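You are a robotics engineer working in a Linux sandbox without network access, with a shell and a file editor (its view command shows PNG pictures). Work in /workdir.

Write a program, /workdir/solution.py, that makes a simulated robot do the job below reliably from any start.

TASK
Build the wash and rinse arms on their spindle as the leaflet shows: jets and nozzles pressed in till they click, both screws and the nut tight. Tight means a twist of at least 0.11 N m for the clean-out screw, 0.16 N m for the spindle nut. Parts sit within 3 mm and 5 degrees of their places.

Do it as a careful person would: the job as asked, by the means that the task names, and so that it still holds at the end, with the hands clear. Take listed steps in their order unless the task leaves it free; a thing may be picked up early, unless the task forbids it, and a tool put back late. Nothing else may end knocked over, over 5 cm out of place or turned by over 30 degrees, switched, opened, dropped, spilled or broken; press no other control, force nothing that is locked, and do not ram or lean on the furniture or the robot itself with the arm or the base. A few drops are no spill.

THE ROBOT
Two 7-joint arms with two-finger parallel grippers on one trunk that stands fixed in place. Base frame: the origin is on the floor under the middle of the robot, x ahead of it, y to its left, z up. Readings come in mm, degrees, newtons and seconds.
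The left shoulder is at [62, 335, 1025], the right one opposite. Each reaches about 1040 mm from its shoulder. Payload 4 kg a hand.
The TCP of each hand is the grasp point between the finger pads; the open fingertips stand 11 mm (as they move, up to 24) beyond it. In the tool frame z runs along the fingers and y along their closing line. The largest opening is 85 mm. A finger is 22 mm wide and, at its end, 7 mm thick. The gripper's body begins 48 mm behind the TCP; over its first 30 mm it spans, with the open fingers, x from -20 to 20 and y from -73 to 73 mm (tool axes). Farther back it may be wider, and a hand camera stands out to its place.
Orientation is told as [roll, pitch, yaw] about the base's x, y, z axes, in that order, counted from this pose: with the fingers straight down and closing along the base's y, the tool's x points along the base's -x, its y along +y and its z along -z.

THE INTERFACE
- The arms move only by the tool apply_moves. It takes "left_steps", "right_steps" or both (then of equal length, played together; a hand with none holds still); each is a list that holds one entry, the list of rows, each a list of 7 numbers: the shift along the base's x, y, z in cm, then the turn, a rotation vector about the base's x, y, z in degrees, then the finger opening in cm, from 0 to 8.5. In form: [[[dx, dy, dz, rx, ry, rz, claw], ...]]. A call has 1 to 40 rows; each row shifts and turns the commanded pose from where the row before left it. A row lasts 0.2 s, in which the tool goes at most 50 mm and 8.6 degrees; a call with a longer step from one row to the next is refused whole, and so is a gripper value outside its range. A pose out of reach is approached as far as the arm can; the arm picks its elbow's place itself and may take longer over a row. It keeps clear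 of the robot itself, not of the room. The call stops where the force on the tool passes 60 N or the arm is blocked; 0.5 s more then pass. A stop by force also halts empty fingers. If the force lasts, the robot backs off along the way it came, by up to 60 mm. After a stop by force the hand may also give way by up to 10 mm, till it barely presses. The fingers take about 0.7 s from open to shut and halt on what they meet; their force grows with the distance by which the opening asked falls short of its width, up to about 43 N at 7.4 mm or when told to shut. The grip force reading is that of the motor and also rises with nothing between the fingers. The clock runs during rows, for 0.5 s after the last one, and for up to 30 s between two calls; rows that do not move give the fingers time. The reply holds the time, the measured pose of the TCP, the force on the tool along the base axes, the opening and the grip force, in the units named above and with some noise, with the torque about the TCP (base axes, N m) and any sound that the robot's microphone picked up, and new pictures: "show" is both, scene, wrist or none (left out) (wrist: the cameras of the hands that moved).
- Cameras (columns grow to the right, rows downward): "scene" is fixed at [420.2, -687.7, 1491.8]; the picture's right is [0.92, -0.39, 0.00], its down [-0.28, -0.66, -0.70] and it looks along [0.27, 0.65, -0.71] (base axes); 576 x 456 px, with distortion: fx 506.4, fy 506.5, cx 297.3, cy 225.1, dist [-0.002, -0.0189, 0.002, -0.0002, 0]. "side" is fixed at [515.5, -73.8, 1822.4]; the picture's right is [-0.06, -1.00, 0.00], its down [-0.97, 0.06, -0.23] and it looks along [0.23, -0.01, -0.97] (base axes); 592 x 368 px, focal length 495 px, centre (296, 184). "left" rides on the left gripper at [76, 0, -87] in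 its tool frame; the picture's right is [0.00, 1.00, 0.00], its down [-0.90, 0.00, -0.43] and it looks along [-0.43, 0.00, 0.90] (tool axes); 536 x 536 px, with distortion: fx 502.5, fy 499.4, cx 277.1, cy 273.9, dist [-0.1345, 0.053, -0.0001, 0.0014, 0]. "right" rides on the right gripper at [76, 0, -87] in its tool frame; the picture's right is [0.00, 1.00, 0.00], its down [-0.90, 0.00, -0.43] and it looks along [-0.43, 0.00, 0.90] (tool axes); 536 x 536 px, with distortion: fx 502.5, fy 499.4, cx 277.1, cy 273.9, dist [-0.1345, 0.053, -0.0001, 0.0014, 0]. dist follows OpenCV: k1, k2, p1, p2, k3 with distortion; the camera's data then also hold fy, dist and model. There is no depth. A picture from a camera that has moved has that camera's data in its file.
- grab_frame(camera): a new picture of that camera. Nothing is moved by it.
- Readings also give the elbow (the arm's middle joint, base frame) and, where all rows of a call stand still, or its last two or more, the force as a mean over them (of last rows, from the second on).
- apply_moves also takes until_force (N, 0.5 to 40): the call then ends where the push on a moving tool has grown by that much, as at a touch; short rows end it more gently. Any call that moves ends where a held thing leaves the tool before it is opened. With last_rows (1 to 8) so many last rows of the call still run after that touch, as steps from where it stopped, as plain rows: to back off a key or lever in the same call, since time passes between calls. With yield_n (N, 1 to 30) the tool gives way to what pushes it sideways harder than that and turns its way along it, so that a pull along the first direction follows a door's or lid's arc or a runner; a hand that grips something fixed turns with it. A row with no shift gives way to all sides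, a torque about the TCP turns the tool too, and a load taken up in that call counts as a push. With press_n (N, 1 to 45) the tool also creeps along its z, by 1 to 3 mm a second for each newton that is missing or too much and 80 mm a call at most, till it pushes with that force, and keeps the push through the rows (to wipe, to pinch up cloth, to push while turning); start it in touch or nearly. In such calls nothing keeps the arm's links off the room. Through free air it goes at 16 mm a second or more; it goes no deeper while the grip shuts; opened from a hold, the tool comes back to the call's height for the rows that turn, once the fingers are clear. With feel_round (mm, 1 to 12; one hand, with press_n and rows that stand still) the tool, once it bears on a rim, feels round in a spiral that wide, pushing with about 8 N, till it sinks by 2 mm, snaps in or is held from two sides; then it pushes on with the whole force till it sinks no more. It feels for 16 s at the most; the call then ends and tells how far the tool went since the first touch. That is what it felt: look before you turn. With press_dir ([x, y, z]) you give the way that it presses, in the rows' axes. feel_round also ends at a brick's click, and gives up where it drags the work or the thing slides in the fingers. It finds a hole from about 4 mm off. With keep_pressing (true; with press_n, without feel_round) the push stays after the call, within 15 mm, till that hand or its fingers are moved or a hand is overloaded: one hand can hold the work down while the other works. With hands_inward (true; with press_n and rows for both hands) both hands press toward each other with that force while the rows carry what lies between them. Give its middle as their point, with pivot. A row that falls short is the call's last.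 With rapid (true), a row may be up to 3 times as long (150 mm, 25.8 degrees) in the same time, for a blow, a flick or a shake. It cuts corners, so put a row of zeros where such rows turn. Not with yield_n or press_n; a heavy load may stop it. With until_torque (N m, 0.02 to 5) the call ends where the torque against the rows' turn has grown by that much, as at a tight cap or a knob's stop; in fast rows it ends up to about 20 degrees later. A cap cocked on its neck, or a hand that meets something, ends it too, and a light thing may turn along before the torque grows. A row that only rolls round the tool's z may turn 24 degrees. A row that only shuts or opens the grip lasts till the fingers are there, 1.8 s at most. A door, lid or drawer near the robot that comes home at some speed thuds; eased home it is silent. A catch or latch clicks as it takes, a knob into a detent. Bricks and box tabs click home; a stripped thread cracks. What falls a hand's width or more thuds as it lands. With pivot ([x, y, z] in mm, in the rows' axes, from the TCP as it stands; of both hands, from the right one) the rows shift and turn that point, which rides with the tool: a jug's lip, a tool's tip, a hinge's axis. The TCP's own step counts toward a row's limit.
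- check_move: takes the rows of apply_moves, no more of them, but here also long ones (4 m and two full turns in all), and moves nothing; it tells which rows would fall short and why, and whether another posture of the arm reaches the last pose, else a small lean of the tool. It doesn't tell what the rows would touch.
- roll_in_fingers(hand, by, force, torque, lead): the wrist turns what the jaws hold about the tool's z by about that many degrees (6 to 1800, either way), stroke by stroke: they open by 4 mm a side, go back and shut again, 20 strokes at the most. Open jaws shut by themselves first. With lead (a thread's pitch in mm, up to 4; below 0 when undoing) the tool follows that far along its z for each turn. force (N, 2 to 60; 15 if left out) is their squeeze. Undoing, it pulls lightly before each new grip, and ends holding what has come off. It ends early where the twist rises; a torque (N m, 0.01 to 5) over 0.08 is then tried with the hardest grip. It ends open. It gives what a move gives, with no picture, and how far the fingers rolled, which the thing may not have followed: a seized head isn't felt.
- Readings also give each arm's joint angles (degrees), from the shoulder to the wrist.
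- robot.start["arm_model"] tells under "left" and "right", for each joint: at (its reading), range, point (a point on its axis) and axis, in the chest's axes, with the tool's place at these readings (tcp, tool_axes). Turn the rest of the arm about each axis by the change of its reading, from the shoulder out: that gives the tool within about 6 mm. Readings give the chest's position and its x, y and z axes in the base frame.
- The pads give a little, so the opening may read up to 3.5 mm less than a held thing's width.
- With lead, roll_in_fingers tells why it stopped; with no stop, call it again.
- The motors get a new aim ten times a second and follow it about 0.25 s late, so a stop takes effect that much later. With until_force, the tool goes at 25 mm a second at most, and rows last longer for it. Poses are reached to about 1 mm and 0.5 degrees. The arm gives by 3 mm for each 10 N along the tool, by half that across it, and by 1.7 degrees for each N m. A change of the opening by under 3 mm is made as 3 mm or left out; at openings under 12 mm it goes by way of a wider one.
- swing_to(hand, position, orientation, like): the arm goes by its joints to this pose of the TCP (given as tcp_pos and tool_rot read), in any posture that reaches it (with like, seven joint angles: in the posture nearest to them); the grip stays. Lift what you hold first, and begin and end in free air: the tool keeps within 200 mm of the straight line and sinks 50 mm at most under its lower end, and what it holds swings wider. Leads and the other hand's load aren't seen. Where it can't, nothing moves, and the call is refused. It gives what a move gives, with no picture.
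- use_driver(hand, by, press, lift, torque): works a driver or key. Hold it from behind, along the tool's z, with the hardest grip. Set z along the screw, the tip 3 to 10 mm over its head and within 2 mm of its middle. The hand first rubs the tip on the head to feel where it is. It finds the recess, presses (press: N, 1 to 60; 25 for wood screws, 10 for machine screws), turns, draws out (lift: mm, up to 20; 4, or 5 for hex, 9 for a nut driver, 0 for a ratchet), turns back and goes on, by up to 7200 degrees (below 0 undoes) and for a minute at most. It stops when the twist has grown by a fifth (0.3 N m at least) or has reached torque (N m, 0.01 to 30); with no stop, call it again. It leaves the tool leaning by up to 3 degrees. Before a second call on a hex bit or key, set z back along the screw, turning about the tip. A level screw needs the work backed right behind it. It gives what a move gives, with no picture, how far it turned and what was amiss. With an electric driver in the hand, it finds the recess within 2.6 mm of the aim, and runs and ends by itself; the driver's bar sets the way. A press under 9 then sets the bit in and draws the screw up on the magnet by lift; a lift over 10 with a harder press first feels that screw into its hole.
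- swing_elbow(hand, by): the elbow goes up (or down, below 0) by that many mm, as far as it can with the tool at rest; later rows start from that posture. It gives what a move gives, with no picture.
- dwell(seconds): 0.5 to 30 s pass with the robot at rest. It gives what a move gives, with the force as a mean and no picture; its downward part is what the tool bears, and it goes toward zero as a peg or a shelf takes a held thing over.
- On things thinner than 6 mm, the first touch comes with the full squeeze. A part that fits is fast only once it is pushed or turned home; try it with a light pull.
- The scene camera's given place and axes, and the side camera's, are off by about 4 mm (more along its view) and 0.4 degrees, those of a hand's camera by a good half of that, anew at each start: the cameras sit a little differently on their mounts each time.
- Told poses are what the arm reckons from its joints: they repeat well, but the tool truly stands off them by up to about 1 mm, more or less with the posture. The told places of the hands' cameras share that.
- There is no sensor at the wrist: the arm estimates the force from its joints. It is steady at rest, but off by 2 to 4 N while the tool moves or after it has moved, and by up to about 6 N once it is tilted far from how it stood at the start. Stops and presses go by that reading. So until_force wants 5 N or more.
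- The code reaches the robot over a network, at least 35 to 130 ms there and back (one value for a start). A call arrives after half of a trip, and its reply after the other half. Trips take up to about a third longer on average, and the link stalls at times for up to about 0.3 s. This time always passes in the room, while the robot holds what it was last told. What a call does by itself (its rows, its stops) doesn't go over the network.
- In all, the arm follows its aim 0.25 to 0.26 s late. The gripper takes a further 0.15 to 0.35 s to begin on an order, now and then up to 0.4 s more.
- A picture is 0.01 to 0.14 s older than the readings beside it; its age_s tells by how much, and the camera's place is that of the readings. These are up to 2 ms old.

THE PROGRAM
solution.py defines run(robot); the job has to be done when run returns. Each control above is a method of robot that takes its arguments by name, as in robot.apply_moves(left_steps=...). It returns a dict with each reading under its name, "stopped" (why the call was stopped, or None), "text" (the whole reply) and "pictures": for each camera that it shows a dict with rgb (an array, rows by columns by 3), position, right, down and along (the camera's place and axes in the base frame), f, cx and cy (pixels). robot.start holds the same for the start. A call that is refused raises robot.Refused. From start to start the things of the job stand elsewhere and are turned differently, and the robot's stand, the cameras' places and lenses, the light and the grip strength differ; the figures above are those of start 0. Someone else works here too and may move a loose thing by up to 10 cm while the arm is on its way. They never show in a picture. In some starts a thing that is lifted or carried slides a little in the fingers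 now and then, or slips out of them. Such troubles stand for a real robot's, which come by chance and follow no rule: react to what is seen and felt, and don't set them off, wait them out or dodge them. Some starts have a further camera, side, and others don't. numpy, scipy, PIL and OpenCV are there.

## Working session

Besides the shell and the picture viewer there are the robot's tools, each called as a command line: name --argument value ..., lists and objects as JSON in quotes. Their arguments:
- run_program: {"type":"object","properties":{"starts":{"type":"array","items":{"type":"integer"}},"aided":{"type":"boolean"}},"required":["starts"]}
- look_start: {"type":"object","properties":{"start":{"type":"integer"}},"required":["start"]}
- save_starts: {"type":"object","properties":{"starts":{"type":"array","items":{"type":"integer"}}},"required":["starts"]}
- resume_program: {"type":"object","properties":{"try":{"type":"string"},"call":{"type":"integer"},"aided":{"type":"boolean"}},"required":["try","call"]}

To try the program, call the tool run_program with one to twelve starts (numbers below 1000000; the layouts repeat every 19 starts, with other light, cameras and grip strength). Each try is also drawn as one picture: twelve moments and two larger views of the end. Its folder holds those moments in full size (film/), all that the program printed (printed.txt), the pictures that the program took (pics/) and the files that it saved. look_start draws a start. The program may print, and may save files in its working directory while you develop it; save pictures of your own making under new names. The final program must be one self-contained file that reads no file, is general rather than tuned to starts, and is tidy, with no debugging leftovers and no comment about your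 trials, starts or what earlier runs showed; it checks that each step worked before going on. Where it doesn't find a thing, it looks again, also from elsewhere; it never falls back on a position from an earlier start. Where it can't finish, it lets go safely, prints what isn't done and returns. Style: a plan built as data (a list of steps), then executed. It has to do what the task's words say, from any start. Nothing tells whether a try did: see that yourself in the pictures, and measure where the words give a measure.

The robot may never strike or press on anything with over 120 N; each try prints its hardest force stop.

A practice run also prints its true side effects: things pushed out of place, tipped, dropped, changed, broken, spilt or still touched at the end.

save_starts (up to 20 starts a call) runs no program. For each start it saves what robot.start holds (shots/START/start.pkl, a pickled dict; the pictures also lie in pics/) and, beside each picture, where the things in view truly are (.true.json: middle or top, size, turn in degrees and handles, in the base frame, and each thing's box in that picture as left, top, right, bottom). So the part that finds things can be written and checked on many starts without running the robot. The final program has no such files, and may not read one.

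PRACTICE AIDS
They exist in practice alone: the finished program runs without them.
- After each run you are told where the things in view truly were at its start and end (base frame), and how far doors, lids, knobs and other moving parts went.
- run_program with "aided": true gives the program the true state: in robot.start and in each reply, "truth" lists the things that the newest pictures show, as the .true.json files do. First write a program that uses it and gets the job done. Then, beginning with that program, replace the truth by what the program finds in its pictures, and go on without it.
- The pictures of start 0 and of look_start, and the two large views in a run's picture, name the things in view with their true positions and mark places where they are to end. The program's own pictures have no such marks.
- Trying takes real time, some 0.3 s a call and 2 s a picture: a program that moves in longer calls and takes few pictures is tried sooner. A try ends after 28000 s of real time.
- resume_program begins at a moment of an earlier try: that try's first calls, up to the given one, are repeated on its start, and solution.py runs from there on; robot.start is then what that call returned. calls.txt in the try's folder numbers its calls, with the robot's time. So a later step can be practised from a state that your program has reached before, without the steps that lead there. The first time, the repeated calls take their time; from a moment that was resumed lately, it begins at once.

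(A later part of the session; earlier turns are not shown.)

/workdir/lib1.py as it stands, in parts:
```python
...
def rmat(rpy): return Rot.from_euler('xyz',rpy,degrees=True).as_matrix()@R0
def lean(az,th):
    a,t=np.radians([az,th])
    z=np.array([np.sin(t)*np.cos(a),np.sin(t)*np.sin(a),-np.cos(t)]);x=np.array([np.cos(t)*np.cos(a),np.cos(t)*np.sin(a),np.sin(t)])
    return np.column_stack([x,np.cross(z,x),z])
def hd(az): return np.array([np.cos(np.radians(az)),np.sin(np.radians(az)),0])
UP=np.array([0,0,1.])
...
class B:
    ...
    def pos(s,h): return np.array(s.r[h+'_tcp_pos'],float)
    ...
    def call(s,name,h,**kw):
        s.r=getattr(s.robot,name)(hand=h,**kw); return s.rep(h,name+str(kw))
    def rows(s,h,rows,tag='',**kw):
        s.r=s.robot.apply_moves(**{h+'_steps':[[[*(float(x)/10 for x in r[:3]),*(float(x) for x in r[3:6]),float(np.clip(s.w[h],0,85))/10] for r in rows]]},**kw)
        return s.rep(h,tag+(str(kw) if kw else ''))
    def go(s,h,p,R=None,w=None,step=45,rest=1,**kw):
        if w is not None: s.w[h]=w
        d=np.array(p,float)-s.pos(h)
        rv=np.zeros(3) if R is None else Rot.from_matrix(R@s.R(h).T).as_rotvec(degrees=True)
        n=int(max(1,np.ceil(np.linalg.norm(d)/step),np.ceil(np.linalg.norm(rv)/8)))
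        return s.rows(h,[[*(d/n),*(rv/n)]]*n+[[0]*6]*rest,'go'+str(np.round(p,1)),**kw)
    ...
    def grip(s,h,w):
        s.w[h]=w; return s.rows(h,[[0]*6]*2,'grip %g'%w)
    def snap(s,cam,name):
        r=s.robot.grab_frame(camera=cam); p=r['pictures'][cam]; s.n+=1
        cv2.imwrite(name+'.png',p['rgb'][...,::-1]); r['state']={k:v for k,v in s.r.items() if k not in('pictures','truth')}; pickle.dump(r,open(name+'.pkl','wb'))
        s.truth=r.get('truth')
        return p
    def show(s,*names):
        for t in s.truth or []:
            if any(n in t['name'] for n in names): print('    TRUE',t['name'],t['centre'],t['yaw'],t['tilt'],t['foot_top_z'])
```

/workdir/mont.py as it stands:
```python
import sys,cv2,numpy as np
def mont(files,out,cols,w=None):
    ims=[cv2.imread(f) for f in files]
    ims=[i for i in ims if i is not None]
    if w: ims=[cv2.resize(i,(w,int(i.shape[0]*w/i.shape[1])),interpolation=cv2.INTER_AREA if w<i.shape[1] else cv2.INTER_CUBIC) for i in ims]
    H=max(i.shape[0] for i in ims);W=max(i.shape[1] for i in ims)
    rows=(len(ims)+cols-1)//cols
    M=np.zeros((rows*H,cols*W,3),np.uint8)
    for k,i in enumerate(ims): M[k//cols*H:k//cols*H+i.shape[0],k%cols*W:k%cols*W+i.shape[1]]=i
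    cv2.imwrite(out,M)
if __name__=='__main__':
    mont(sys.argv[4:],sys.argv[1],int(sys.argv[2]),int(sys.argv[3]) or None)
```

run_program --starts '[0]' --aided true

```text
start 0: the program ran to its end; ended at 106 s after 81 calls; force stops 0; side effects: none; picture: runs/004_start0/film.png
truly, at the start (base frame, mm): spindle stand middle [719.0, -73.0, 820.0], turned -85.0 degrees; thrust washer middle [633.0, 357.0, 752.0], turned -90.0 degrees; bearing bush middle [634.0, 299.0, 765.0], turned -90.0 degrees; wash arm middle [788.0, 246.0, 764.0], turned -90.0 degrees; arm spacer middle [634.0, 245.0, 759.0], turned -90.0 degrees; rinse arm middle [714.0, 245.0, 760.0], turned -90.0 degrees; top washer middle [634.0, 191.0, 752.0], turned -90.0 degrees; clean-out screw middle [790.0, -420.0, 765.0], turned -90.0 degrees; clean-out screw middle [725.0, -420.0, 765.0], turned -90.0 degrees; wash jet middle [790.0, -265.0, 759.0], turned -90.0 degrees; wash jet middle [790.0, -315.0, 759.0], turned -90.0 degrees; wash jet middle [790.0, -365.0, 759.0], turned -90.0 degrees; wash jet middle [725.0, -265.0, 759.0], turned -90.0 degrees; wash jet middle [725.0, -315.0, 759.0], turned -90.0 degrees; wash jet middle [725.0, -365.0, 759.0], turned -90.0 degrees; rinse nozzle middle [660.0, -265.0, 758.0], turned -90.0 degrees
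truly, at the end (base frame, mm): spindle stand middle [719.0, -73.0, 820.0], turned -85.0 degrees; thrust washer middle [719.0, -73.0, 790.0], turned -115.0 degrees; bearing bush middle [719.0, -73.0, 812.0], turned -116.0 degrees; wash arm middle [719.0, -72.0, 811.0], turned -85.0 degrees; arm spacer middle [634.0, 246.0, 759.0], turned -90.0 degrees; rinse arm middle [714.0, 246.0, 760.0], turned -90.0 degrees; top washer middle [634.0, 192.0, 752.0], turned -90.0 degrees; clean-out screw middle [790.0, -420.0, 765.0], turned -90.0 degrees; clean-out screw middle [725.0, -420.0, 765.0], turned -90.0 degrees; wash jet middle [790.0, -265.0, 759.0], turned -90.0 degrees; wash jet middle [790.0, -315.0, 759.0], turned -90.0 degrees; wash jet middle [790.0, -365.0, 759.0], turned -90.0 degrees; wash jet middle [725.0, -265.0, 759.0], turned -90.0 degrees; wash jet middle [725.0, -315.0, 759.0], turned -90.0 degrees; wash jet middle [725.0, -365.0, 759.0], turned -90.0 degrees; rinse nozzle middle [660.0, -265.0, 758.0], turned -90.0 degrees
 52.8 0.0 t 80.4  
61 l go[785.5 251.3 792.7] -> [785.6, 250.3, 792.6] [0.1, 35.0, 115.1] F [-1.4, 3.8, -2.2] T [-0.49, -0.4, -0.03] w 52.8 0.0 t 81.4  
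62 l grip 0 -> [785.5, 250.7, 792.7] [-0.5, 35.0, 114.8] F [-2.3, 2.5, -2.2] T [-0.3, -0.56, 0.14] w 43.8 42.9 t 83.3  
64 l go[785.5 251.3 822.7] -> [785.5, 251.3, 822.3] [-0.5, 35.0, 114.8] F [-1.3, 0.2, -6.6] T [-0.15, -0.26, 0.01] w 43.8 42.1 t 84.6  
65 l weigh -> [785.6, 251.3, 822.2] [-0.5, 35.0, 114.8] F [-1.3, 0.1, -6.7] T [-0.14, -0.27, 0.01] w 43.8 42.6 t 85.8  
66 l go[765.5 231.3 952.7] -> [765.4, 231.6, 952.9] [-0.1, 35.0, 114.7] F [-1.2, 0.8, -5.1] T [-0.11, -0.42, 0.02] w 43.8 42.6 t 87.2  
67 l go[716.4 -68.4 952.7] -> [716.2, -69.5, 952.7] [0.2, 35.1, 120.1] F [-0.7, 1.3, -5.1] T [-0.22, -0.45, -0.02] w 43.8 42.3 t 89.5  
68 l go[716.4 -68.4 952.7] -> [717.0, -68.1, 952.4] [0.3, 35.1, 120.2] F [-1.6, -0.6, -6.5] T [-0.07, -0.55, 0.11] w 43.8 42.9 t 90.5  
69 l go[716.4 -68.4 952.7] -> [716.2, -68.1, 953.5] [-0.2, 34.8, 119.9] F [-0.5, -0.1, -5.7] T [-0.04, -0.39, -0.03] w 43.8 42.4 t 91.5  
70 l go[716.4 -68.4 952.7] -> [716.6, -68.2, 951.7] [-0.2, 34.7, 119.9] F [-1.1, -0.5, -4.9] T [0.02, -0.4, 0.05] w 43.8 42.3 t 92.5  
71 l go[716.4 -68.4 952.7] -> [716.2, -68.6, 952.9] [0.0, 35.4, 120.0] F [-0.3, 0.5, -5.3] T [-0.16, -0.36, -0.05] w 43.8 42.3 t 93.5  
    TRUE wash arm [720.0, -72.0, 924.0] -85.0 1 [907.0, 942.0]
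73 l go[716.4 -68.4 914.7]{'until_force': 8} -> [716.3, -68.8, 915.2] [0.0, 35.4, 120.0] F [-1.8, 0.2, -5.3] T [-0.09, -0.4, 0.08] w 43.8 42.4 t 96.4  
    TRUE spindle stand [719.0, -73.0, 820.0] -85.0 0 [740.0, 900.0]
    TRUE wash arm [720.0, -73.0, 887.0] -85.0 1 [869.0, 904.0]
75 l go[716.4 -68.4 837.7]{'until_force': 8} -> [715.4, -69.1, 840.5] [0.0, 35.6, 119.9] F [-2.8, 0.7, -1.5] T [-0.03, -0.15, 0.05] w 43.8 42.4 t 100.5  
    TRUE spindle stand [719.0, -73.0, 820.0] -85.0 0 [740.0, 900.0]
    TRUE wash arm [719.0, -72.0, 812.0] -85.0 1 [794.0, 830.0]
78 l grip 54 -> [715.5, -69.2, 840.7] [0.0, 35.5, 119.9] F [0.5, 0.9, -1.8] T [-0.02, -0.17, -0.07] w 54.2 0.0 t 102.9  
79 l go[698.  -38.9 890.7] -> [698.8, -38.5, 888.2] [0.0, 35.5, 119.9] F [0.1, 1.9, -2.0] T [-0.23, -0.2, -0.05] w 54.2 0.1 t 104.3  
80 l go[698.8 -38.5 950. ] -> [698.4, -38.5, 951.0] [-0.1, 35.4, 119.9] F [-0.1, -1.2, -2.9] T [0.01, -0.41, -0.06] w 54.2 0.0 t 105.5  
    TRUE spindle stand [719.0, -73.0, 820.0] -85.0 0 [740.0, 900.0]
    TRUE wash arm [719.0, -72.0, 811.0] -85.0 0 [795.0, 828.0]
```

```bash
cd /workdir; R=runs/004_start0; grep -vE "^[0-9]+ l go.*\] ->" $R/printed.txt | cut -c1-220 | head -40; grep until $R/printed.txt | cut -c1-260; python3 mont.py v/a.png 5 380 $R/thru_{0,1,2,5,4}.png $R/bear_{0,1,2,5,4}.png $R/wash_{0,1,2,6,4}.png
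```

```text
1 r go[ 480 -400 1030] -> [469.9, -359.9, 1050.6] [0.2, -0.2, 53.7] F [-1.3, -0.4, -1.0] T [0.18, -0.28, -0.05] w 85.0 0.0 t 2.2 right hand out of reach, approached as far as the arm can: row 8 (row 8: joint 6, 7 at its 
2 r go[ 520 -400 1030] -> [468.9, -359.0, 1051.1] [-0.4, -0.2, 54.2] F [-0.4, -0.4, 0.4] T [0.12, -0.14, -0.2] w 85.0 0.0 t 3.0 right hand out of reach, approached as far as the arm can: row 1 (row 1: joint 6, 7 at its e
7 l go[628.3 357.  774.3]{'until_force': 8} -> [629.0, 356.9, 774.3] [-0.2, 34.9, 179.9] F [-0.8, -0.4, -0.8] T [0.15, -0.32, 0.02] w 51.1 0.1 t 14.1  
10 l grip 0 -> [628.3, 356.0, 774.3] [0.1, 35.0, 179.8] F [-1.9, -1.3, -0.7] T [-0.16, -0.42, -0.13] w 42.0 42.3 t 17.9  
13 l weigh -> [628.0, 358.2, 803.7] [0.0, 35.0, 179.8] F [-0.4, 1.5, -1.4] T [-0.05, -0.12, -0.18] w 42.0 41.9 t 20.6  
    TRUE thrust washer [721.0, -73.0, 913.0] -120.0 0 [908.0, 917.0]
21 l go[714.4 -71.6 896.3]{'until_force': 8} -> [715.6, -71.5, 910.0] [-0.1, 35.3, 149.9] F [-1.5, 0.0, -0.8] T [0.02, -0.4, 0.1] w 42.0 42.6 t 31.6 stopped in row 10 (left hand): the force on the tool changed by as much
    TRUE spindle stand [719.0, -73.0, 820.0] -85.0 0 [740.0, 900.0]
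    TRUE thrust washer [722.0, -73.0, 888.0] -119.0 1 [884.0, 893.0]
23 l go[714.4 -71.6 810.3]{'until_force': 8} -> [715.3, -71.9, 909.6] [0.1, 35.3, 149.9] F [-1.1, 1.7, -1.7] T [-0.22, -0.26, -0.09] w 42.0 42.4 t 33.0 stopped in row 3 (left hand): the force on the tool changed by as mu
    TRUE spindle stand [719.0, -73.0, 820.0] -85.0 0 [740.0, 900.0]
    TRUE thrust washer [722.0, -73.0, 888.0] -120.0 2 [883.0, 893.0]
26 l grip 52 -> [715.4, -71.8, 909.7] [0.1, 35.4, 150.0] F [-0.4, 1.6, -2.0] T [-0.22, -0.27, -0.09] w 52.8 0.1 t 34.8  
    TRUE spindle stand [719.0, -73.0, 820.0] -85.0 0 [740.0, 900.0]
    TRUE thrust washer [720.0, -73.0, 883.0] -117.0 25 [867.0, 899.0]
32 l go[628.3 299.  788.4]{'until_force': 8} -> [628.2, 298.7, 788.1] [0.0, 34.7, 179.9] F [0.2, -2.1, 1.3] T [0.16, 0.0, 0.47] w 32.9 0.0 t 43.3  
35 l grip 0 -> [628.6, 298.8, 788.5] [0.0, 34.7, 179.9] F [-1.2, 0.8, -0.3] T [-0.09, -0.5, 0.05] w 24.1 42.8 t 46.7  
38 l weigh -> [628.0, 299.2, 818.3] [0.0, 34.7, 179.9] F [-0.6, 1.4, -3.0] T [-0.2, -0.43, -0.07] w 24.1 43.7 t 49.2  
    TRUE bearing bush [720.0, -72.0, 925.0] -120.0 0 [908.0, 942.0]
46 l go[714.  -70.4 910.5]{'until_force': 8} -> [712.7, -71.7, 910.3] [0.2, 35.0, 149.9] F [-3.2, -1.5, 0.5] T [0.0, -0.36, 0.01] w 24.1 42.8 t 61.5 heard: thud 
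    TRUE spindle stand [719.0, -73.0, 820.0] -85.0 0 [740.0, 900.0]
    TRUE bearing bush [719.0, -73.0, 887.0] -120.0 1 [870.0, 904.0]
48 l go[714.  -70.4 833.5]{'until_force': 8} -> [712.8, -72.1, 835.5] [0.3, 35.0, 149.7] F [-3.5, -3.8, 1.6] T [0.02, -0.2, 0.2] w 24.1 43.2 t 65.6  
    TRUE spindle stand [719.0, -73.0, 820.0] -85.0 0 [740.0, 900.0]
    TRUE bearing bush [719.0, -73.0, 812.0] -120.0 1 [795.0, 829.0]
51 l grip 34 -> [712.7, -72.1, 835.4] [0.3, 35.0, 149.7] F [0.0, 0.1, -1.4] T [0.02, -0.29, 0.22] w 33.9 0.1 t 67.5  
    TRUE spindle stand [719.0, -73.0, 820.0] -85.0 0 [740.0, 900.0]
    TRUE bearing bush [719.0, -73.0, 812.0] -120.0 0 [795.0, 829.0]
57 l go[785.5 251.3 792.7]{'until_force': 8} -> [785.3, 252.7, 792.2] [0.1, 35.0, 115.1] F [-1.9, 0.9, -0.7] T [-0.04, -0.37, 0.07] w 52.8 0.1 t 77.5  
62 l grip 0 -> [785.5, 250.7, 792.7] [-0.5, 35.0, 114.8] F [-2.3, 2.5, -2.2] T [-0.3, -0.56, 0.14] w 43.8 42.9 t 83.3  
65 l weigh -> [785.6, 251.3, 822.2] [-0.5, 35.0, 114.8] F [-1.3, 0.1, -6.7] T [-0.14, -0.27, 0.01] w 43.8 42.6 t 85.8  
    TRUE wash arm [720.0, -72.0, 924.0] -85.0 1 [907.0, 942.0]
73 l go[716.4 -68.4 914.7]{'until_force': 8} -> [716.3, -68.8, 915.2] [0.0, 35.4, 120.0] F [-1.8, 0.2, -5.3] T [-0.09, -0.4, 0.08] w 43.8 42.4 t 96.4  
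    TRUE spindle stand [719.0, -73.0, 820.0] -85.0 0 [740.0, 900.0]
    TRUE wash arm [720.0, -73.0, 887.0] -85.0 1 [869.0, 904.0]
75 l go[716.4 -68.4 837.7]{'until_force': 8} -> [715.4, -69.1, 840.5] [0.0, 35.6, 119.9] F [-2.8, 0.7, -1.5] T [-0.03, -0.15, 0.05] w 43.8 42.4 t 100.5  
    TRUE spindle stand [719.0, -73.0, 820.0] -85.0 0 [740.0, 900.0]
    TRUE wash arm [719.0, -72.0, 812.0] -85.0 1 [794.0, 830.0]
78 l grip 54 -> [715.5, -69.2, 840.7] [0.0, 35.5, 119.9] F [0.5, 0.9, -1.8] T [-0.02, -0.17, -0.07] w 54.2 0.0 t 102.9  
    TRUE spindle stand [719.0, -73.0, 820.0] -85.0 0 [740.0, 900.0]
7 l go[628.3 357.  774.3]{'until_force': 8} -> [629.0, 356.9, 774.3] [-0.2, 34.9, 179.9] F [-0.8, -0.4, -0.8] T [0.15, -0.32, 0.02] w 51.1 0.1 t 14.1  
21 l go[714.4 -71.6 896.3]{'until_force': 8} -> [715.6, -71.5, 910.0] [-0.1, 35.3, 149.9] F [-1.5, 0.0, -0.8] T [0.02, -0.4, 0.1] w 42.0 42.6 t 31.6 stopped in row 10 (left hand): the force on the tool changed by as much as was asked; the commanded pose now li
23 l go[714.4 -71.6 810.3]{'until_force': 8} -> [715.3, -71.9, 909.6] [0.1, 35.3, 149.9] F [-1.1, 1.7, -1.7] T [-0.22, -0.26, -0.09] w 42.0 42.4 t 33.0 stopped in row 3 (left hand): the force on the tool changed by as much as was asked; the commanded pose now 
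32 l go[628.3 299.  788.4]{'until_force': 8} -> [628.2, 298.7, 788.1] [0.0, 34.7, 179.9] F [0.2, -2.1, 1.3] T [0.16, 0.0, 0.47] w 32.9 0.0 t 43.3  
46 l go[714.  -70.4 910.5]{'until_force': 8} -> [712.7, -71.7, 910.3] [0.2, 35.0, 149.9] F [-3.2, -1.5, 0.5] T [0.0, -0.36, 0.01] w 24.1 42.8 t 61.5 heard: thud 
48 l go[714.  -70.4 833.5]{'until_force': 8} -> [712.8, -72.1, 835.5] [0.3, 35.0, 149.7] F [-3.5, -3.8, 1.6] T [0.02, -0.2, 0.2] w 24.1 43.2 t 65.6  
57 l go[785.5 251.3 792.7]{'until_force': 8} -> [785.3, 252.7, 792.2] [0.1, 35.0, 115.1] F [-1.9, 0.9, -0.7] T [-0.04, -0.37, 0.07] w 52.8 0.1 t 77.5  
73 l go[716.4 -68.4 914.7]{'until_force': 8} -> [716.3, -68.8, 915.2] [0.0, 35.4, 120.0] F [-1.8, 0.2, -5.3] T [-0.09, -0.4, 0.08] w 43.8 42.4 t 96.4  
75 l go[716.4 -68.4 837.7]{'until_force': 8} -> [715.4, -69.1, 840.5] [0.0, 35.6, 119.9] F [-2.8, 0.7, -1.5] T [-0.03, -0.15, 0.05] w 43.8 42.4 t 100.5  
```

View /workdir/v/a.png

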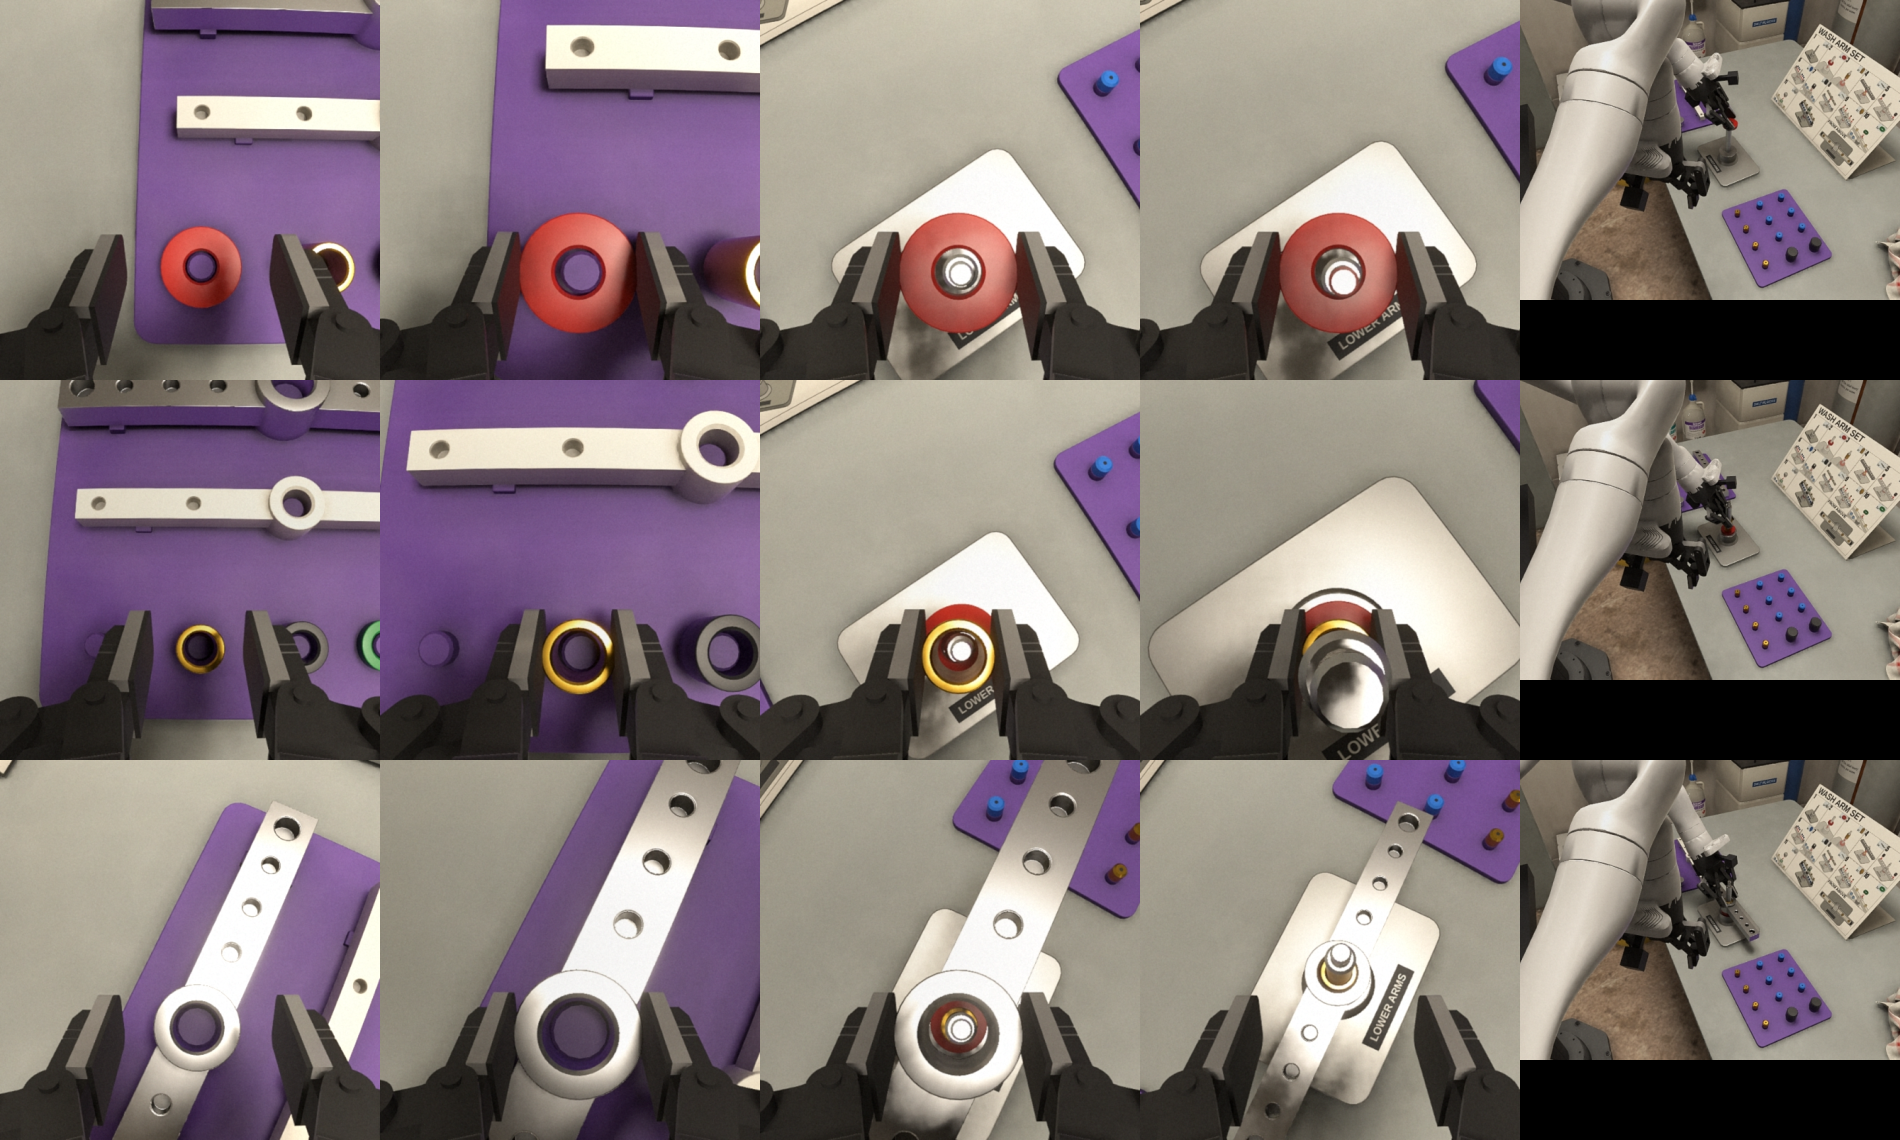

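```bash
cd /workdir; cat > t4.py <<'E'
def run(robot):
    b=B(robot); b.n=81
    S=np.array([719.3,-72.8,0])
    b.go('left',[560,250,1000],lean(0,25))
    h='right'
    b.go(h,[480,-380,1030],rmat([0,0,-40])); b.go(h,[520,-380,1000],lean(60,10));  b.go(h,[600,-330,950],lean(20,25),w=0)
    print(b.r['text'])
    R=lean(20,8)
    def at(a,z): return S+hd(a)*110+UP*z-R@[0,0,24]
    b.go(h,at(-65,860),R); b.go(h,at(-65,810),R,step=20,until_force=8)
    pts=[at(a,810) for a in np.arange(-65,-146.1,-3)]
    b.rows(h,[[*d,0,0,0] for d in np.diff(pts,axis=0)],'sweep',until_force=12)
    b.snap(h,'a0'); b.show('arm','stand','thrust','bush')
    b.go(h,b.pos(h)+[0,-6,70])
    b.go(h,S-hd(20)*90+UP*900,lean(20,25),w=85); b.snap(h,'a1'); b.show('arm','stand','thrust','bush')
    # screw
    c=np.array([725,-420,781.]); R=lean(20,0)
    b.go(h,c+UP*70,R,w=36); b.snap(h,'s0')
    b.go(h,c+UP*(24.5-14),R,step=20,until_force=8); b.go(h,c+UP*(24.5-14),R); b.grip(h,0); b.snap(h,'s1')
    b.go(h,c+UP*40,step=10); b.go(h,c+UP*110); b.snap(h,'s2'); b.show('screw')
    b.go('left',[560,60,900],lean(-70,62),w=85); b.go(h,[620,-130,900]); b.snap('left','s3')
E
cat lib1.py t4.py > solution.py
```

```text
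(no output)
```

resume_program --try "004_start0" --call 81 --aided true

```text
start 0: the program ran to its end; ended at 148 s after 23 calls; force stops 0; side effects: wash arms end is still touched; picture: runs/005_start0/film.png
truly, at the start (base frame, mm): spindle stand middle [719.0, -73.0, 820.0], turned -85.0 degrees; thrust washer middle [633.0, 357.0, 752.0], turned -90.0 degrees; bearing bush middle [634.0, 299.0, 765.0], turned -90.0 degrees; wash arm middle [788.0, 246.0, 764.0], turned -90.0 degrees; arm spacer middle [634.0, 245.0, 759.0], turned -90.0 degrees; rinse arm middle [714.0, 245.0, 760.0], turned -90.0 degrees; top washer middle [634.0, 191.0, 752.0], turned -90.0 degrees; clean-out screw middle [790.0, -420.0, 765.0], turned -90.0 degrees; clean-out screw middle [725.0, -420.0, 765.0], turned -90.0 degrees; wash jet middle [790.0, -265.0, 759.0], turned -90.0 degrees; wash jet middle [790.0, -315.0, 759.0], turned -90.0 degrees; wash jet middle [790.0, -365.0, 759.0], turned -90.0 degrees; wash jet middle [725.0, -265.0, 759.0], turned -90.0 degrees; wash jet middle [725.0, -315.0, 759.0], turned -90.0 degrees; wash jet middle [725.0, -365.0, 759.0], turned -90.0 degrees; rinse nozzle middle [660.0, -265.0, 758.0], turned -90.0 degrees
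truly, at the end (base frame, mm): spindle stand middle [719.0, -73.0, 820.0], turned -85.0 degrees; thrust washer middle [719.0, -73.0, 790.0], turned -119.0 degrees; bearing bush middle [718.0, -73.0, 812.0], turned -120.0 degrees; wash arm middle [718.0, -72.0, 811.0], turned -161.0 degrees; arm spacer middle [634.0, 246.0, 759.0], turned -90.0 degrees; rinse arm middle [714.0, 246.0, 760.0], turned -90.0 degrees; top washer middle [634.0, 192.0, 752.0], turned -90.0 degrees; clean-out screw middle [789.0, -420.0, 765.0], turned -90.0 degrees; clean-out screw middle [618.0, -129.0, 873.0], turned -90.0 degrees; wash jet middle [790.0, -265.0, 759.0], turned -90.0 degrees; wash jet middle [790.0, -315.0, 759.0], turned -90.0 degrees; wash jet middle [790.0, -365.0, 759.0], turned -90.0 degrees; wash jet middle [725.0, -265.0, 759.0], turned -90.0 degrees; wash jet middle [725.0, -315.0, 759.0], turned -90.0 degrees; wash jet middle [725.0, -365.0, 759.0], turned -90.0 degrees; rinse nozzle middle [660.0, -265.0, 758.0], turned -90.0 degrees
, -0.3] T [0.01, -0.03, 0.1] w 0.0 34.5 t 121.2  
88 r sweep{'until_force': 12} -> [625.2, -134.9, 834.5] [-0.1, 8.0, -160.0] F [0.2, -1.1, 1.1] T [0.2, 0.05, -0.13] w 0.0 34.6 t 128.0  
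    TRUE spindle stand [719.0, -73.0, 820.0] -85.0 0 [740.0, 900.0]
    TRUE thrust washer [719.0, -73.0, 790.0] -119.0 0 [786.0, 795.0]
    TRUE bearing bush [718.0, -73.0, 812.0] -120.0 0 [795.0, 829.0]
    TRUE wash arm [718.0, -72.0, 811.0] -161.0 0 [795.0, 828.0]
    TRUE arm spacer [634.0, 246.0, 759.0] -90.0 0 [748.0, 770.0]
    TRUE rinse arm [714.0, 246.0, 760.0] -90.0 0 [748.0, 772.0]
90 r go[ 625.2 -140.9  904.5] -> [624.6, -140.8, 904.3] [-0.1, 8.0, -160.0] F [-0.6, -1.1, 0.0] T [0.22, -0.07, -0.09] w 0.0 34.5 t 129.3  
91 r go[ 634.7 -103.6  900. ] -> [635.2, -103.2, 899.5] [-0.4, 25.1, -160.3] F [0.5, -0.5, 0.0] T [0.06, -0.03, 0.06] w 85.0 0.0 t 130.7  
    TRUE spindle stand [719.0, -73.0, 820.0] -85.0 0 [740.0, 900.0]
    TRUE thrust washer [719.0, -73.0, 790.0] -119.0 0 [786.0, 795.0]
    TRUE bearing bush [718.0, -73.0, 812.0] -120.0 0 [795.0, 829.0]
    TRUE wash arm [718.0, -72.0, 811.0] -161.0 0 [795.0, 828.0]
    TRUE arm spacer [634.0, 246.0, 759.0] -90.0 0 [748.0, 770.0]
    TRUE rinse arm [714.0, 246.0, 760.0] -90.0 0 [748.0, 772.0]
93 r go[ 725. -420.  851.] -> [724.5, -421.0, 850.6] [0.1, -0.1, -159.5] F [-1.2, -0.6, -0.9] T [0.12, -0.27, -0.15] w 35.7 0.1 t 133.4  
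95 r go[ 725.  -420.   791.5]{'until_force': 8} -> [725.5, -419.6, 791.7] [0.2, -0.1, -160.0] F [-0.4, -1.2, -0.1] T [0.11, -0.1, 0.01] w 35.7 0.0 t 136.7  
96 r go[ 725.  -420.   791.5] -> [725.4, -419.6, 791.8] [-0.2, 0.2, -160.0] F [-0.5, -0.1, 0.5] T [-0.06, -0.12, 0.05] w 35.7 0.0 t 137.6  
97 r grip 0 -> [725.5, -419.6, 792.0] [-0.2, 0.3, -160.0] F [0.0, -0.2, 1.1] T [-0.04, -0.08, -0.01] w 25.9 43.2 t 139.2  
99 r go[ 725. -420.  821.] -> [724.5, -420.7, 821.0] [-0.2, 0.2, -160.0] F [-0.5, 0.0, -0.2] T [0.05, -0.1, -0.15] w 25.9 42.4 t 140.8  
100 r go[ 725. -420.  891.] -> [724.8, -419.7, 890.9] [-0.2, 0.2, -160.0] F [0.5, 0.4, -0.6] T [-0.07, -0.09, -0.03] w 25.9 42.7 t 141.9  
    TRUE clean-out screw [789.0, -420.0, 765.0] -90.0 0 [748.0, 781.0]
    TRUE clean-out screw [724.0, -419.0, 864.0] -90.0 0 [847.0, 880.0]
102 l go[560  60 900] -> [560.4, 59.8, 900.1] [-0.4, 61.9, 109.3] F [0.1, 1.6, -0.9] T [-0.22, -0.08, -0.26] w 85.0 0.1 t 145.2  
103 r go[ 620 -130  900] -> [619.3, -129.7, 899.6] [-0.2, 0.3, -160.0] F [1.3, -0.2, 0.1] T [0.07, 0.15, 0.0] w 25.9 42.5 t 147.5
```

```bash
cd /workdir; R=runs/005_start0; head -30 $R/printed.txt | cut -c1-200; python3 mont.py v/a.png 3 600 $R/{a0,a1,s0,s1,s2,s3}.png
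```

```text
82 l go[ 560  250 1000] -> [560.4, 249.9, 1000.4] [0.2, 25.2, -179.8] F [0.6, -0.1, -3.2] T [0.02, -0.23, 0.19] w 54.2 0.0 t 108.0  
83 r go[ 480 -380 1030] -> [480.1, -380.3, 1030.9] [0.0, -0.1, -40.0] F [0.7, -0.4, -0.1] T [0.1, 0.05, -0.05] w 85.0 0.1 t 111.2  
84 r go[ 520 -380 1000] -> [520.2, -380.5, 999.6] [0.0, 9.9, -119.9] F [0.9, -0.5, -0.2] T [-0.02, 0.08, 0.1] w 85.0 0.1 t 114.2  
85 r go[ 600 -330  950] -> [599.2, -329.9, 949.9] [0.0, 25.0, -160.2] F [0.9, -1.4, -1.0] T [0.13, 0.13, 0.07] w 0.0 34.5 t 116.2  
clock: 116.2
left_tcp_pos: [560.2, 249.6, 1000.1]
left_tool_rot: [0.1, 25.1, -179.9]
left_ft_force: [-1.0, 1.2, -0.7]
left_torque: [-0.12, -0.24, 0.13]
left_grip_width: 54.2
left_gripper_force: 0.1
left_joint angles: [26.5, 14.1, 18.0, 105.5, -0.4, 36.2, -9.8]
left_elbow: [156.0, 287.9, 1432.0]
right_tcp_pos: [599.2, -329.9, 949.9]
right_tool_rot: [0.0, 25.0, -160.2]
right_ft_force: [0.9, -1.4, -1.0]
right_torque: [0.13, 0.13, 0.07]
right_grip_width: 0.0
right_gripper_force: 34.5
right_joint angles: [-43.3, 34.6, -56.9, 101.4, 36.0, 37.3, -7.4]
right_elbow: [225.2, -496.9, 1374.1]
right joints allow a turn about the tool's z of: [250.0, -210.0]
chest position: [-0.1, 0.1, 1024.7]
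chest axes: [[1.0, 0.0, 0.0], [0.0, 1.0, 0.0], [0.0, 0.0, 1.0]]
86 r go[ 762.6 -173.6  883.8] -> [762.7, -174.2, 883.7] [0.2, 8.2, -160.0] F [0.9, -1.4, 0.0] T [0.16, 0.14, -0.04] w 0.0 34.1 t 118.5  
87 r go[ 762.6 -173.6  833.8]{'until_force': 8} -> [762.4, -173.4, 834.7] [-0.1, 7.9, -160.0] F [0.2, -0.3, -0.3] T [0.01, -0.03, 0.1] w 0.0 34.5 t 121.2  
88 r sweep{'until_force': 12} -> [625.2, -134.9, 834.5] [-0.1, 8.0, -160.0] F [0.2, -1.1, 1.1] T [0.2, 0.05, -0.13] w 0.0 34.6 t 128.0  
    TRUE spindle stand [719.0, -73.0, 820.0] -85.0 0 [740.0, 900.0]
    TRUE thrust washer [719.0, -73.0, 790.0] -119.0 0 [786.0, 795.0]
    TRUE bearing bush [718.0, -73.0, 812.0] -120.0 0 [795.0, 829.0]
```

View /workdir/v/a.png

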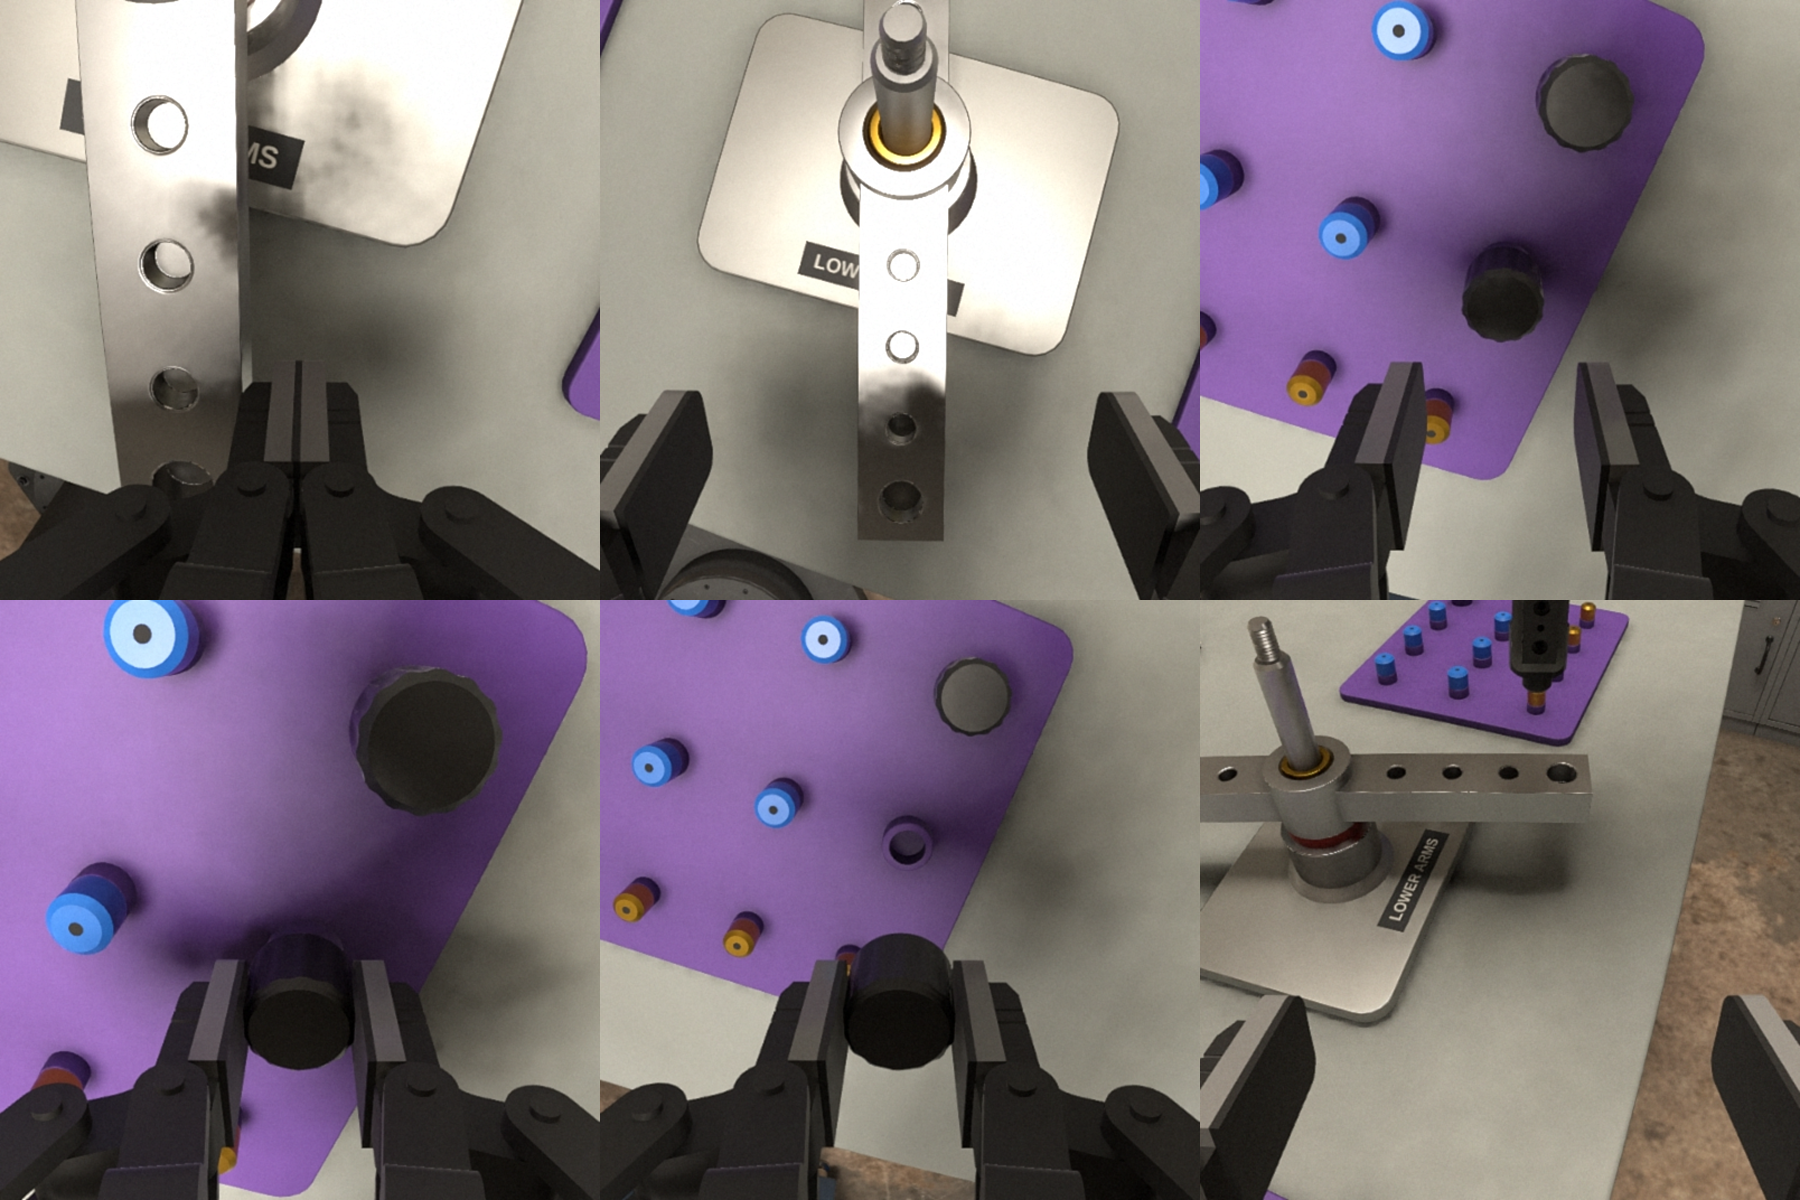

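```bash
cd /workdir; cat > t5.py <<'E'
def run(robot):
    b=B(robot); b.n=104; h='right'
    H=np.array([718.3,-72.4,0])+126*hd(-161)+[1.0,-0.5,0]; R=lean(20,0)
    b.go(h,H+UP*872,R); b.go(h,H+UP*872,R); b.snap('left','s4'); b.show('screw','wash arm')
    b.go(h,H+UP*852,step=2,until_force=6); b.snap('left','s5'); b.show('screw','wash arm')
    b.rows(h,[[0]*6]*3,press_n=8,feel_round=3); b.snap('left','s6'); b.show('screw','wash arm')
    for i in range(4):
        r=b.call('roll_in_fingers',h,by=720,force=15,torque=0.16,lead=1.5); b.snap('left',f's7_{i}'); b.show('screw','wash arm')
        if i==0: print(r['text'],r.keys())
E
cat lib1.py t5.py > solution.py
```

```text
(no output)
```

resume_program --try "005_start0" --call 104 --aided true

```text
start 0: the program ran to its end; ended at 279 s after 15 calls; force stops 0; side effects: none; picture: runs/006_start0/film.png
truly, at the start (base frame, mm): spindle stand middle [719.0, -73.0, 820.0], turned -85.0 degrees; thrust washer middle [633.0, 357.0, 752.0], turned -90.0 degrees; bearing bush middle [634.0, 299.0, 765.0], turned -90.0 degrees; wash arm middle [788.0, 246.0, 764.0], turned -90.0 degrees; arm spacer middle [634.0, 245.0, 759.0], turned -90.0 degrees; rinse arm middle [714.0, 245.0, 760.0], turned -90.0 degrees; top washer middle [634.0, 191.0, 752.0], turned -90.0 degrees; clean-out screw middle [790.0, -420.0, 765.0], turned -90.0 degrees; clean-out screw middle [725.0, -420.0, 765.0], turned -90.0 degrees; wash jet middle [790.0, -265.0, 759.0], turned -90.0 degrees; wash jet middle [790.0, -315.0, 759.0], turned -90.0 degrees; wash jet middle [790.0, -365.0, 759.0], turned -90.0 degrees; wash jet middle [725.0, -265.0, 759.0], turned -90.0 degrees; wash jet middle [725.0, -315.0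, 759.0], turned -90.0 degrees; wash jet middle [725.0, -365.0, 759.0], turned -90.0 degrees; rinse nozzle middle [660.0, -265.0, 758.0], turned -90.0 degrees
truly, at the end (base frame, mm): spindle stand middle [719.0, -73.0, 820.0], turned -85.0 degrees; thrust washer middle [719.0, -73.0, 790.0], turned -119.0 degrees; bearing bush middle [719.0, -73.0, 812.0], turned -133.0 degrees; wash arm middle [719.0, -72.0, 811.0], turned -163.0 degrees; arm spacer middle [634.0, 246.0, 759.0], turned -90.0 degrees; rinse arm middle [714.0, 246.0, 760.0], turned -90.0 degrees; top washer middle [634.0, 192.0, 752.0], turned -90.0 degrees; clean-out screw middle [789.0, -420.0, 765.0], turned -90.0 degrees; clean-out screw middle [599.0, -109.0, 827.0], turned -92.0 degrees; wash jet middle [790.0, -265.0, 759.0], turned -90.0 degrees; wash jet middle [790.0, -315.0, 759.0], turned -90.0 degrees; wash jet middle [790.0, -365.0, 759.0], turned -90.0 degrees; wash jet middle [725.0, -265.0, 759.0], turned -90.0 degrees; wash jet middle [725.0, -315.0, 759.0], turned -90.0 degrees; wash jet middle [725.0, -365.0, 759.0], turned -90.0 degrees; rinse nozzle middle [660.0, -265.0, 758.0], turned -90.0 degrees
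tcp_pos: [600.3, -116.8, 849.8]
right_tool_rot: [0.2, 0.1, 19.7]
right_ft_force: [-0.3, -0.7, 0.4]
right_mean force: [-0.47, -0.42, 0.2]
right_torque: [0.07, -0.14, -0.14]
right_grip_width: 38.5
right_gripper_force: 0.1
right_joint angles: [38.9, 50.0, 35.2, 73.3, -29.2, 65.7, -161.7]
right_elbow: [317.3, -131.0, 1292.1]
chest position: [-0.1, 0.1, 1024.7]
chest axes: [[1.0, 0.0, 0.0], [0.0, 1.0, 0.0], [0.0, 0.0, 1.0]]
fingers rolled: 720.0
strokes: 5 dict_keys(['stopped', 'text', 'clock', 'left_tcp_pos', 'left_tool_rot', 'left_ft_force', 'left_mean force', 'left_torque', 'left_grip_width', 'left_gripper_force', 'left_joint angles', 'left_elbow', 'right_tcp_pos', 'right_tool_rot', 'right_ft_force', 'right_mean force', 'right_torque', 'right_grip_width', 'right_gripper_force', 'right_joint angles', 'right_elbow', 'chest position', 'chest axes', 'fingers rolled', 'strokes', 'truth', 'pictures'])
114 r roll_in_fingers{'by': 720, 'force': 15, 'torque': 0.16, 'lead': 1.5} -> [599.8, -114.6, 848.0] [-0.4, -0.1, 81.7] F [-0.2, -1.3, 0.0] T [0.33, -0.1, 0.01] w 38.5 0.1 t 254.0 fingers rolled: 332.0|strokes: 4|stopped: the twist at the wrist rose to the torque asked for the twist at the wrist rose to the torque asked for
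    TRUE wash arm [718.0, -72.0, 811.0] -160.0 0 [795.0, 828.0]
    TRUE clean-out screw [789.0, -420.0, 765.0] -90.0 0 [748.0, 781.0]
    TRUE clean-out screw [600.0, -115.0, 827.0] -86.0 0 [810.0, 843.0]
116 r roll_in_fingers{'by': 720, 'force': 15, 'torque': 0.16, 'lead': 1.5} -> [599.0, -112.9, 848.4] [-0.4, -0.1, 74.4] F [-0.3, 0.1, 0.4] T [-0.03, 0.02, -0.03] w 38.5 0.1 t 266.4 fingers rolled: 2.0|strokes: 2|stopped: the twist at the wrist rose to the torque asked for the twist at the wrist rose to the torque asked for
    TRUE wash arm [719.0, -73.0, 811.0] -162.0 0 [795.0, 828.0]
    TRUE clean-out screw [789.0, -420.0, 765.0] -90.0 0 [748.0, 781.0]
    TRUE clean-out screw [599.0, -112.0, 827.0] -91.0 0 [810.0, 843.0]
118 r roll_in_fingers{'by': 720, 'force': 15, 'torque': 0.16, 'lead': 1.5} -> [598.5, -111.5, 848.7] [-0.3, -0.2, 71.8] F [0.5, -1.0, 0.3] T [0.09, 0.08, -0.16] w 38.5 0.1 t 278.5 fingers rolled: 2.0|strokes: 2|stopped: the twist at the wrist rose to the torque asked for the twist at the wrist rose to the torque asked for
    TRUE wash arm [719.0, -72.0, 811.0] -163.0 0 [795.0, 828.0]
    TRUE clean-out screw [789.0, -420.0, 765.0] -90.0 0 [748.0, 781.0]
    TRUE clean-out screw [599.0, -109.0, 827.0] -92.0 0 [810.0, 843.0]
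```

```bash
cd /workdir; R=runs/006_start0; head -18 $R/printed.txt | cut -c1-420; python3 - <<'E'
import cv2,numpy as np
R='runs/006_start0/'
ims=[cv2.resize(cv2.imread(R+n+'.png')[30:230,220:420],None,fx=2.2,fy=2.2,interpolation=cv2.INTER_CUBIC) for n in ['s4','s5','s6','s7_0']]
cv2.imwrite('v/a.png',(255*(np.hstack(ims)/255)**0.6).astype(np.uint8))
E
```

```text
105 r go[ 600.2 -113.9  872. ] -> [600.4, -113.9, 872.6] [0.1, -0.1, -160.0] F [-0.3, -1.0, 0.4] T [0.08, -0.03, -0.01] w 25.9 43.2 t 148.6  
106 r go[ 600.2 -113.9  872. ] -> [600.2, -114.2, 871.2] [0.2, -0.1, -160.0] F [-0.1, 0.1, 0.2] T [-0.02, -0.03, -0.03] w 25.9 42.2 t 149.6  
    TRUE wash arm [718.0, -72.0, 811.0] -161.0 0 [795.0, 828.0]
    TRUE clean-out screw [789.0, -420.0, 765.0] -90.0 0 [748.0, 781.0]
    TRUE clean-out screw [599.0, -114.0, 844.0] -90.0 1 [828.0, 861.0]
108 r go[ 600.2 -113.9  852. ]{'until_force': 6} -> [599.5, -114.4, 853.9] [0.1, 0.0, -160.0] F [-3.2, -1.2, 2.9] T [0.14, -0.11, 0.19] w 25.9 43.3 t 152.5  
    TRUE wash arm [718.0, -73.0, 812.0] -161.0 3 [789.0, 836.0]
    TRUE clean-out screw [789.0, -420.0, 765.0] -90.0 0 [748.0, 781.0]
    TRUE clean-out screw [599.0, -114.0, 827.0] -90.0 3 [810.0, 844.0]
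110 r {'press_n': 8, 'feel_round': 3} -> [599.9, -118.4, 851.3] [-0.1, 1.0, -160.0] F [0.1, -0.9, 3.4] T [0.12, -0.08, -0.13] w 25.9 43.1 t 162.9 the right tool went since the first touch: [0.7, -4.0, -1.4]|stopped in row 3 (right hand): it sank and bears again, or is held from two sides; the commanded pose is now the measured one stopped in row 3 (right hand): it sank and bears again, or i
    TRUE wash arm [719.0, -73.0, 813.0] -160.0 4 [786.0, 840.0]
    TRUE clean-out screw [789.0, -420.0, 765.0] -90.0 0 [748.0, 781.0]
    TRUE clean-out screw [599.0, -118.0, 825.0] -89.0 4 [807.0, 842.0]
112 r roll_in_fingers{'by': 720, 'force': 15, 'torque': 0.16, 'lead': 1.5} -> [600.3, -116.8, 849.8] [0.2, 0.1, 19.7] F [-0.3, -0.7, 0.4] T [0.07, -0.14, -0.14] w 38.5 0.1 t 212.8 fingers rolled: 720.0|strokes: 5 
    TRUE wash arm [719.0, -74.0, 811.0] -160.0 0 [795.0, 828.0]
    TRUE clean-out screw [789.0, -420.0, 765.0] -90.0 0 [748.0, 781.0]
    TRUE clean-out screw [600.0, -116.0, 829.0] -88.0 0 [812.0, 845.0]
clock: 212.8
```

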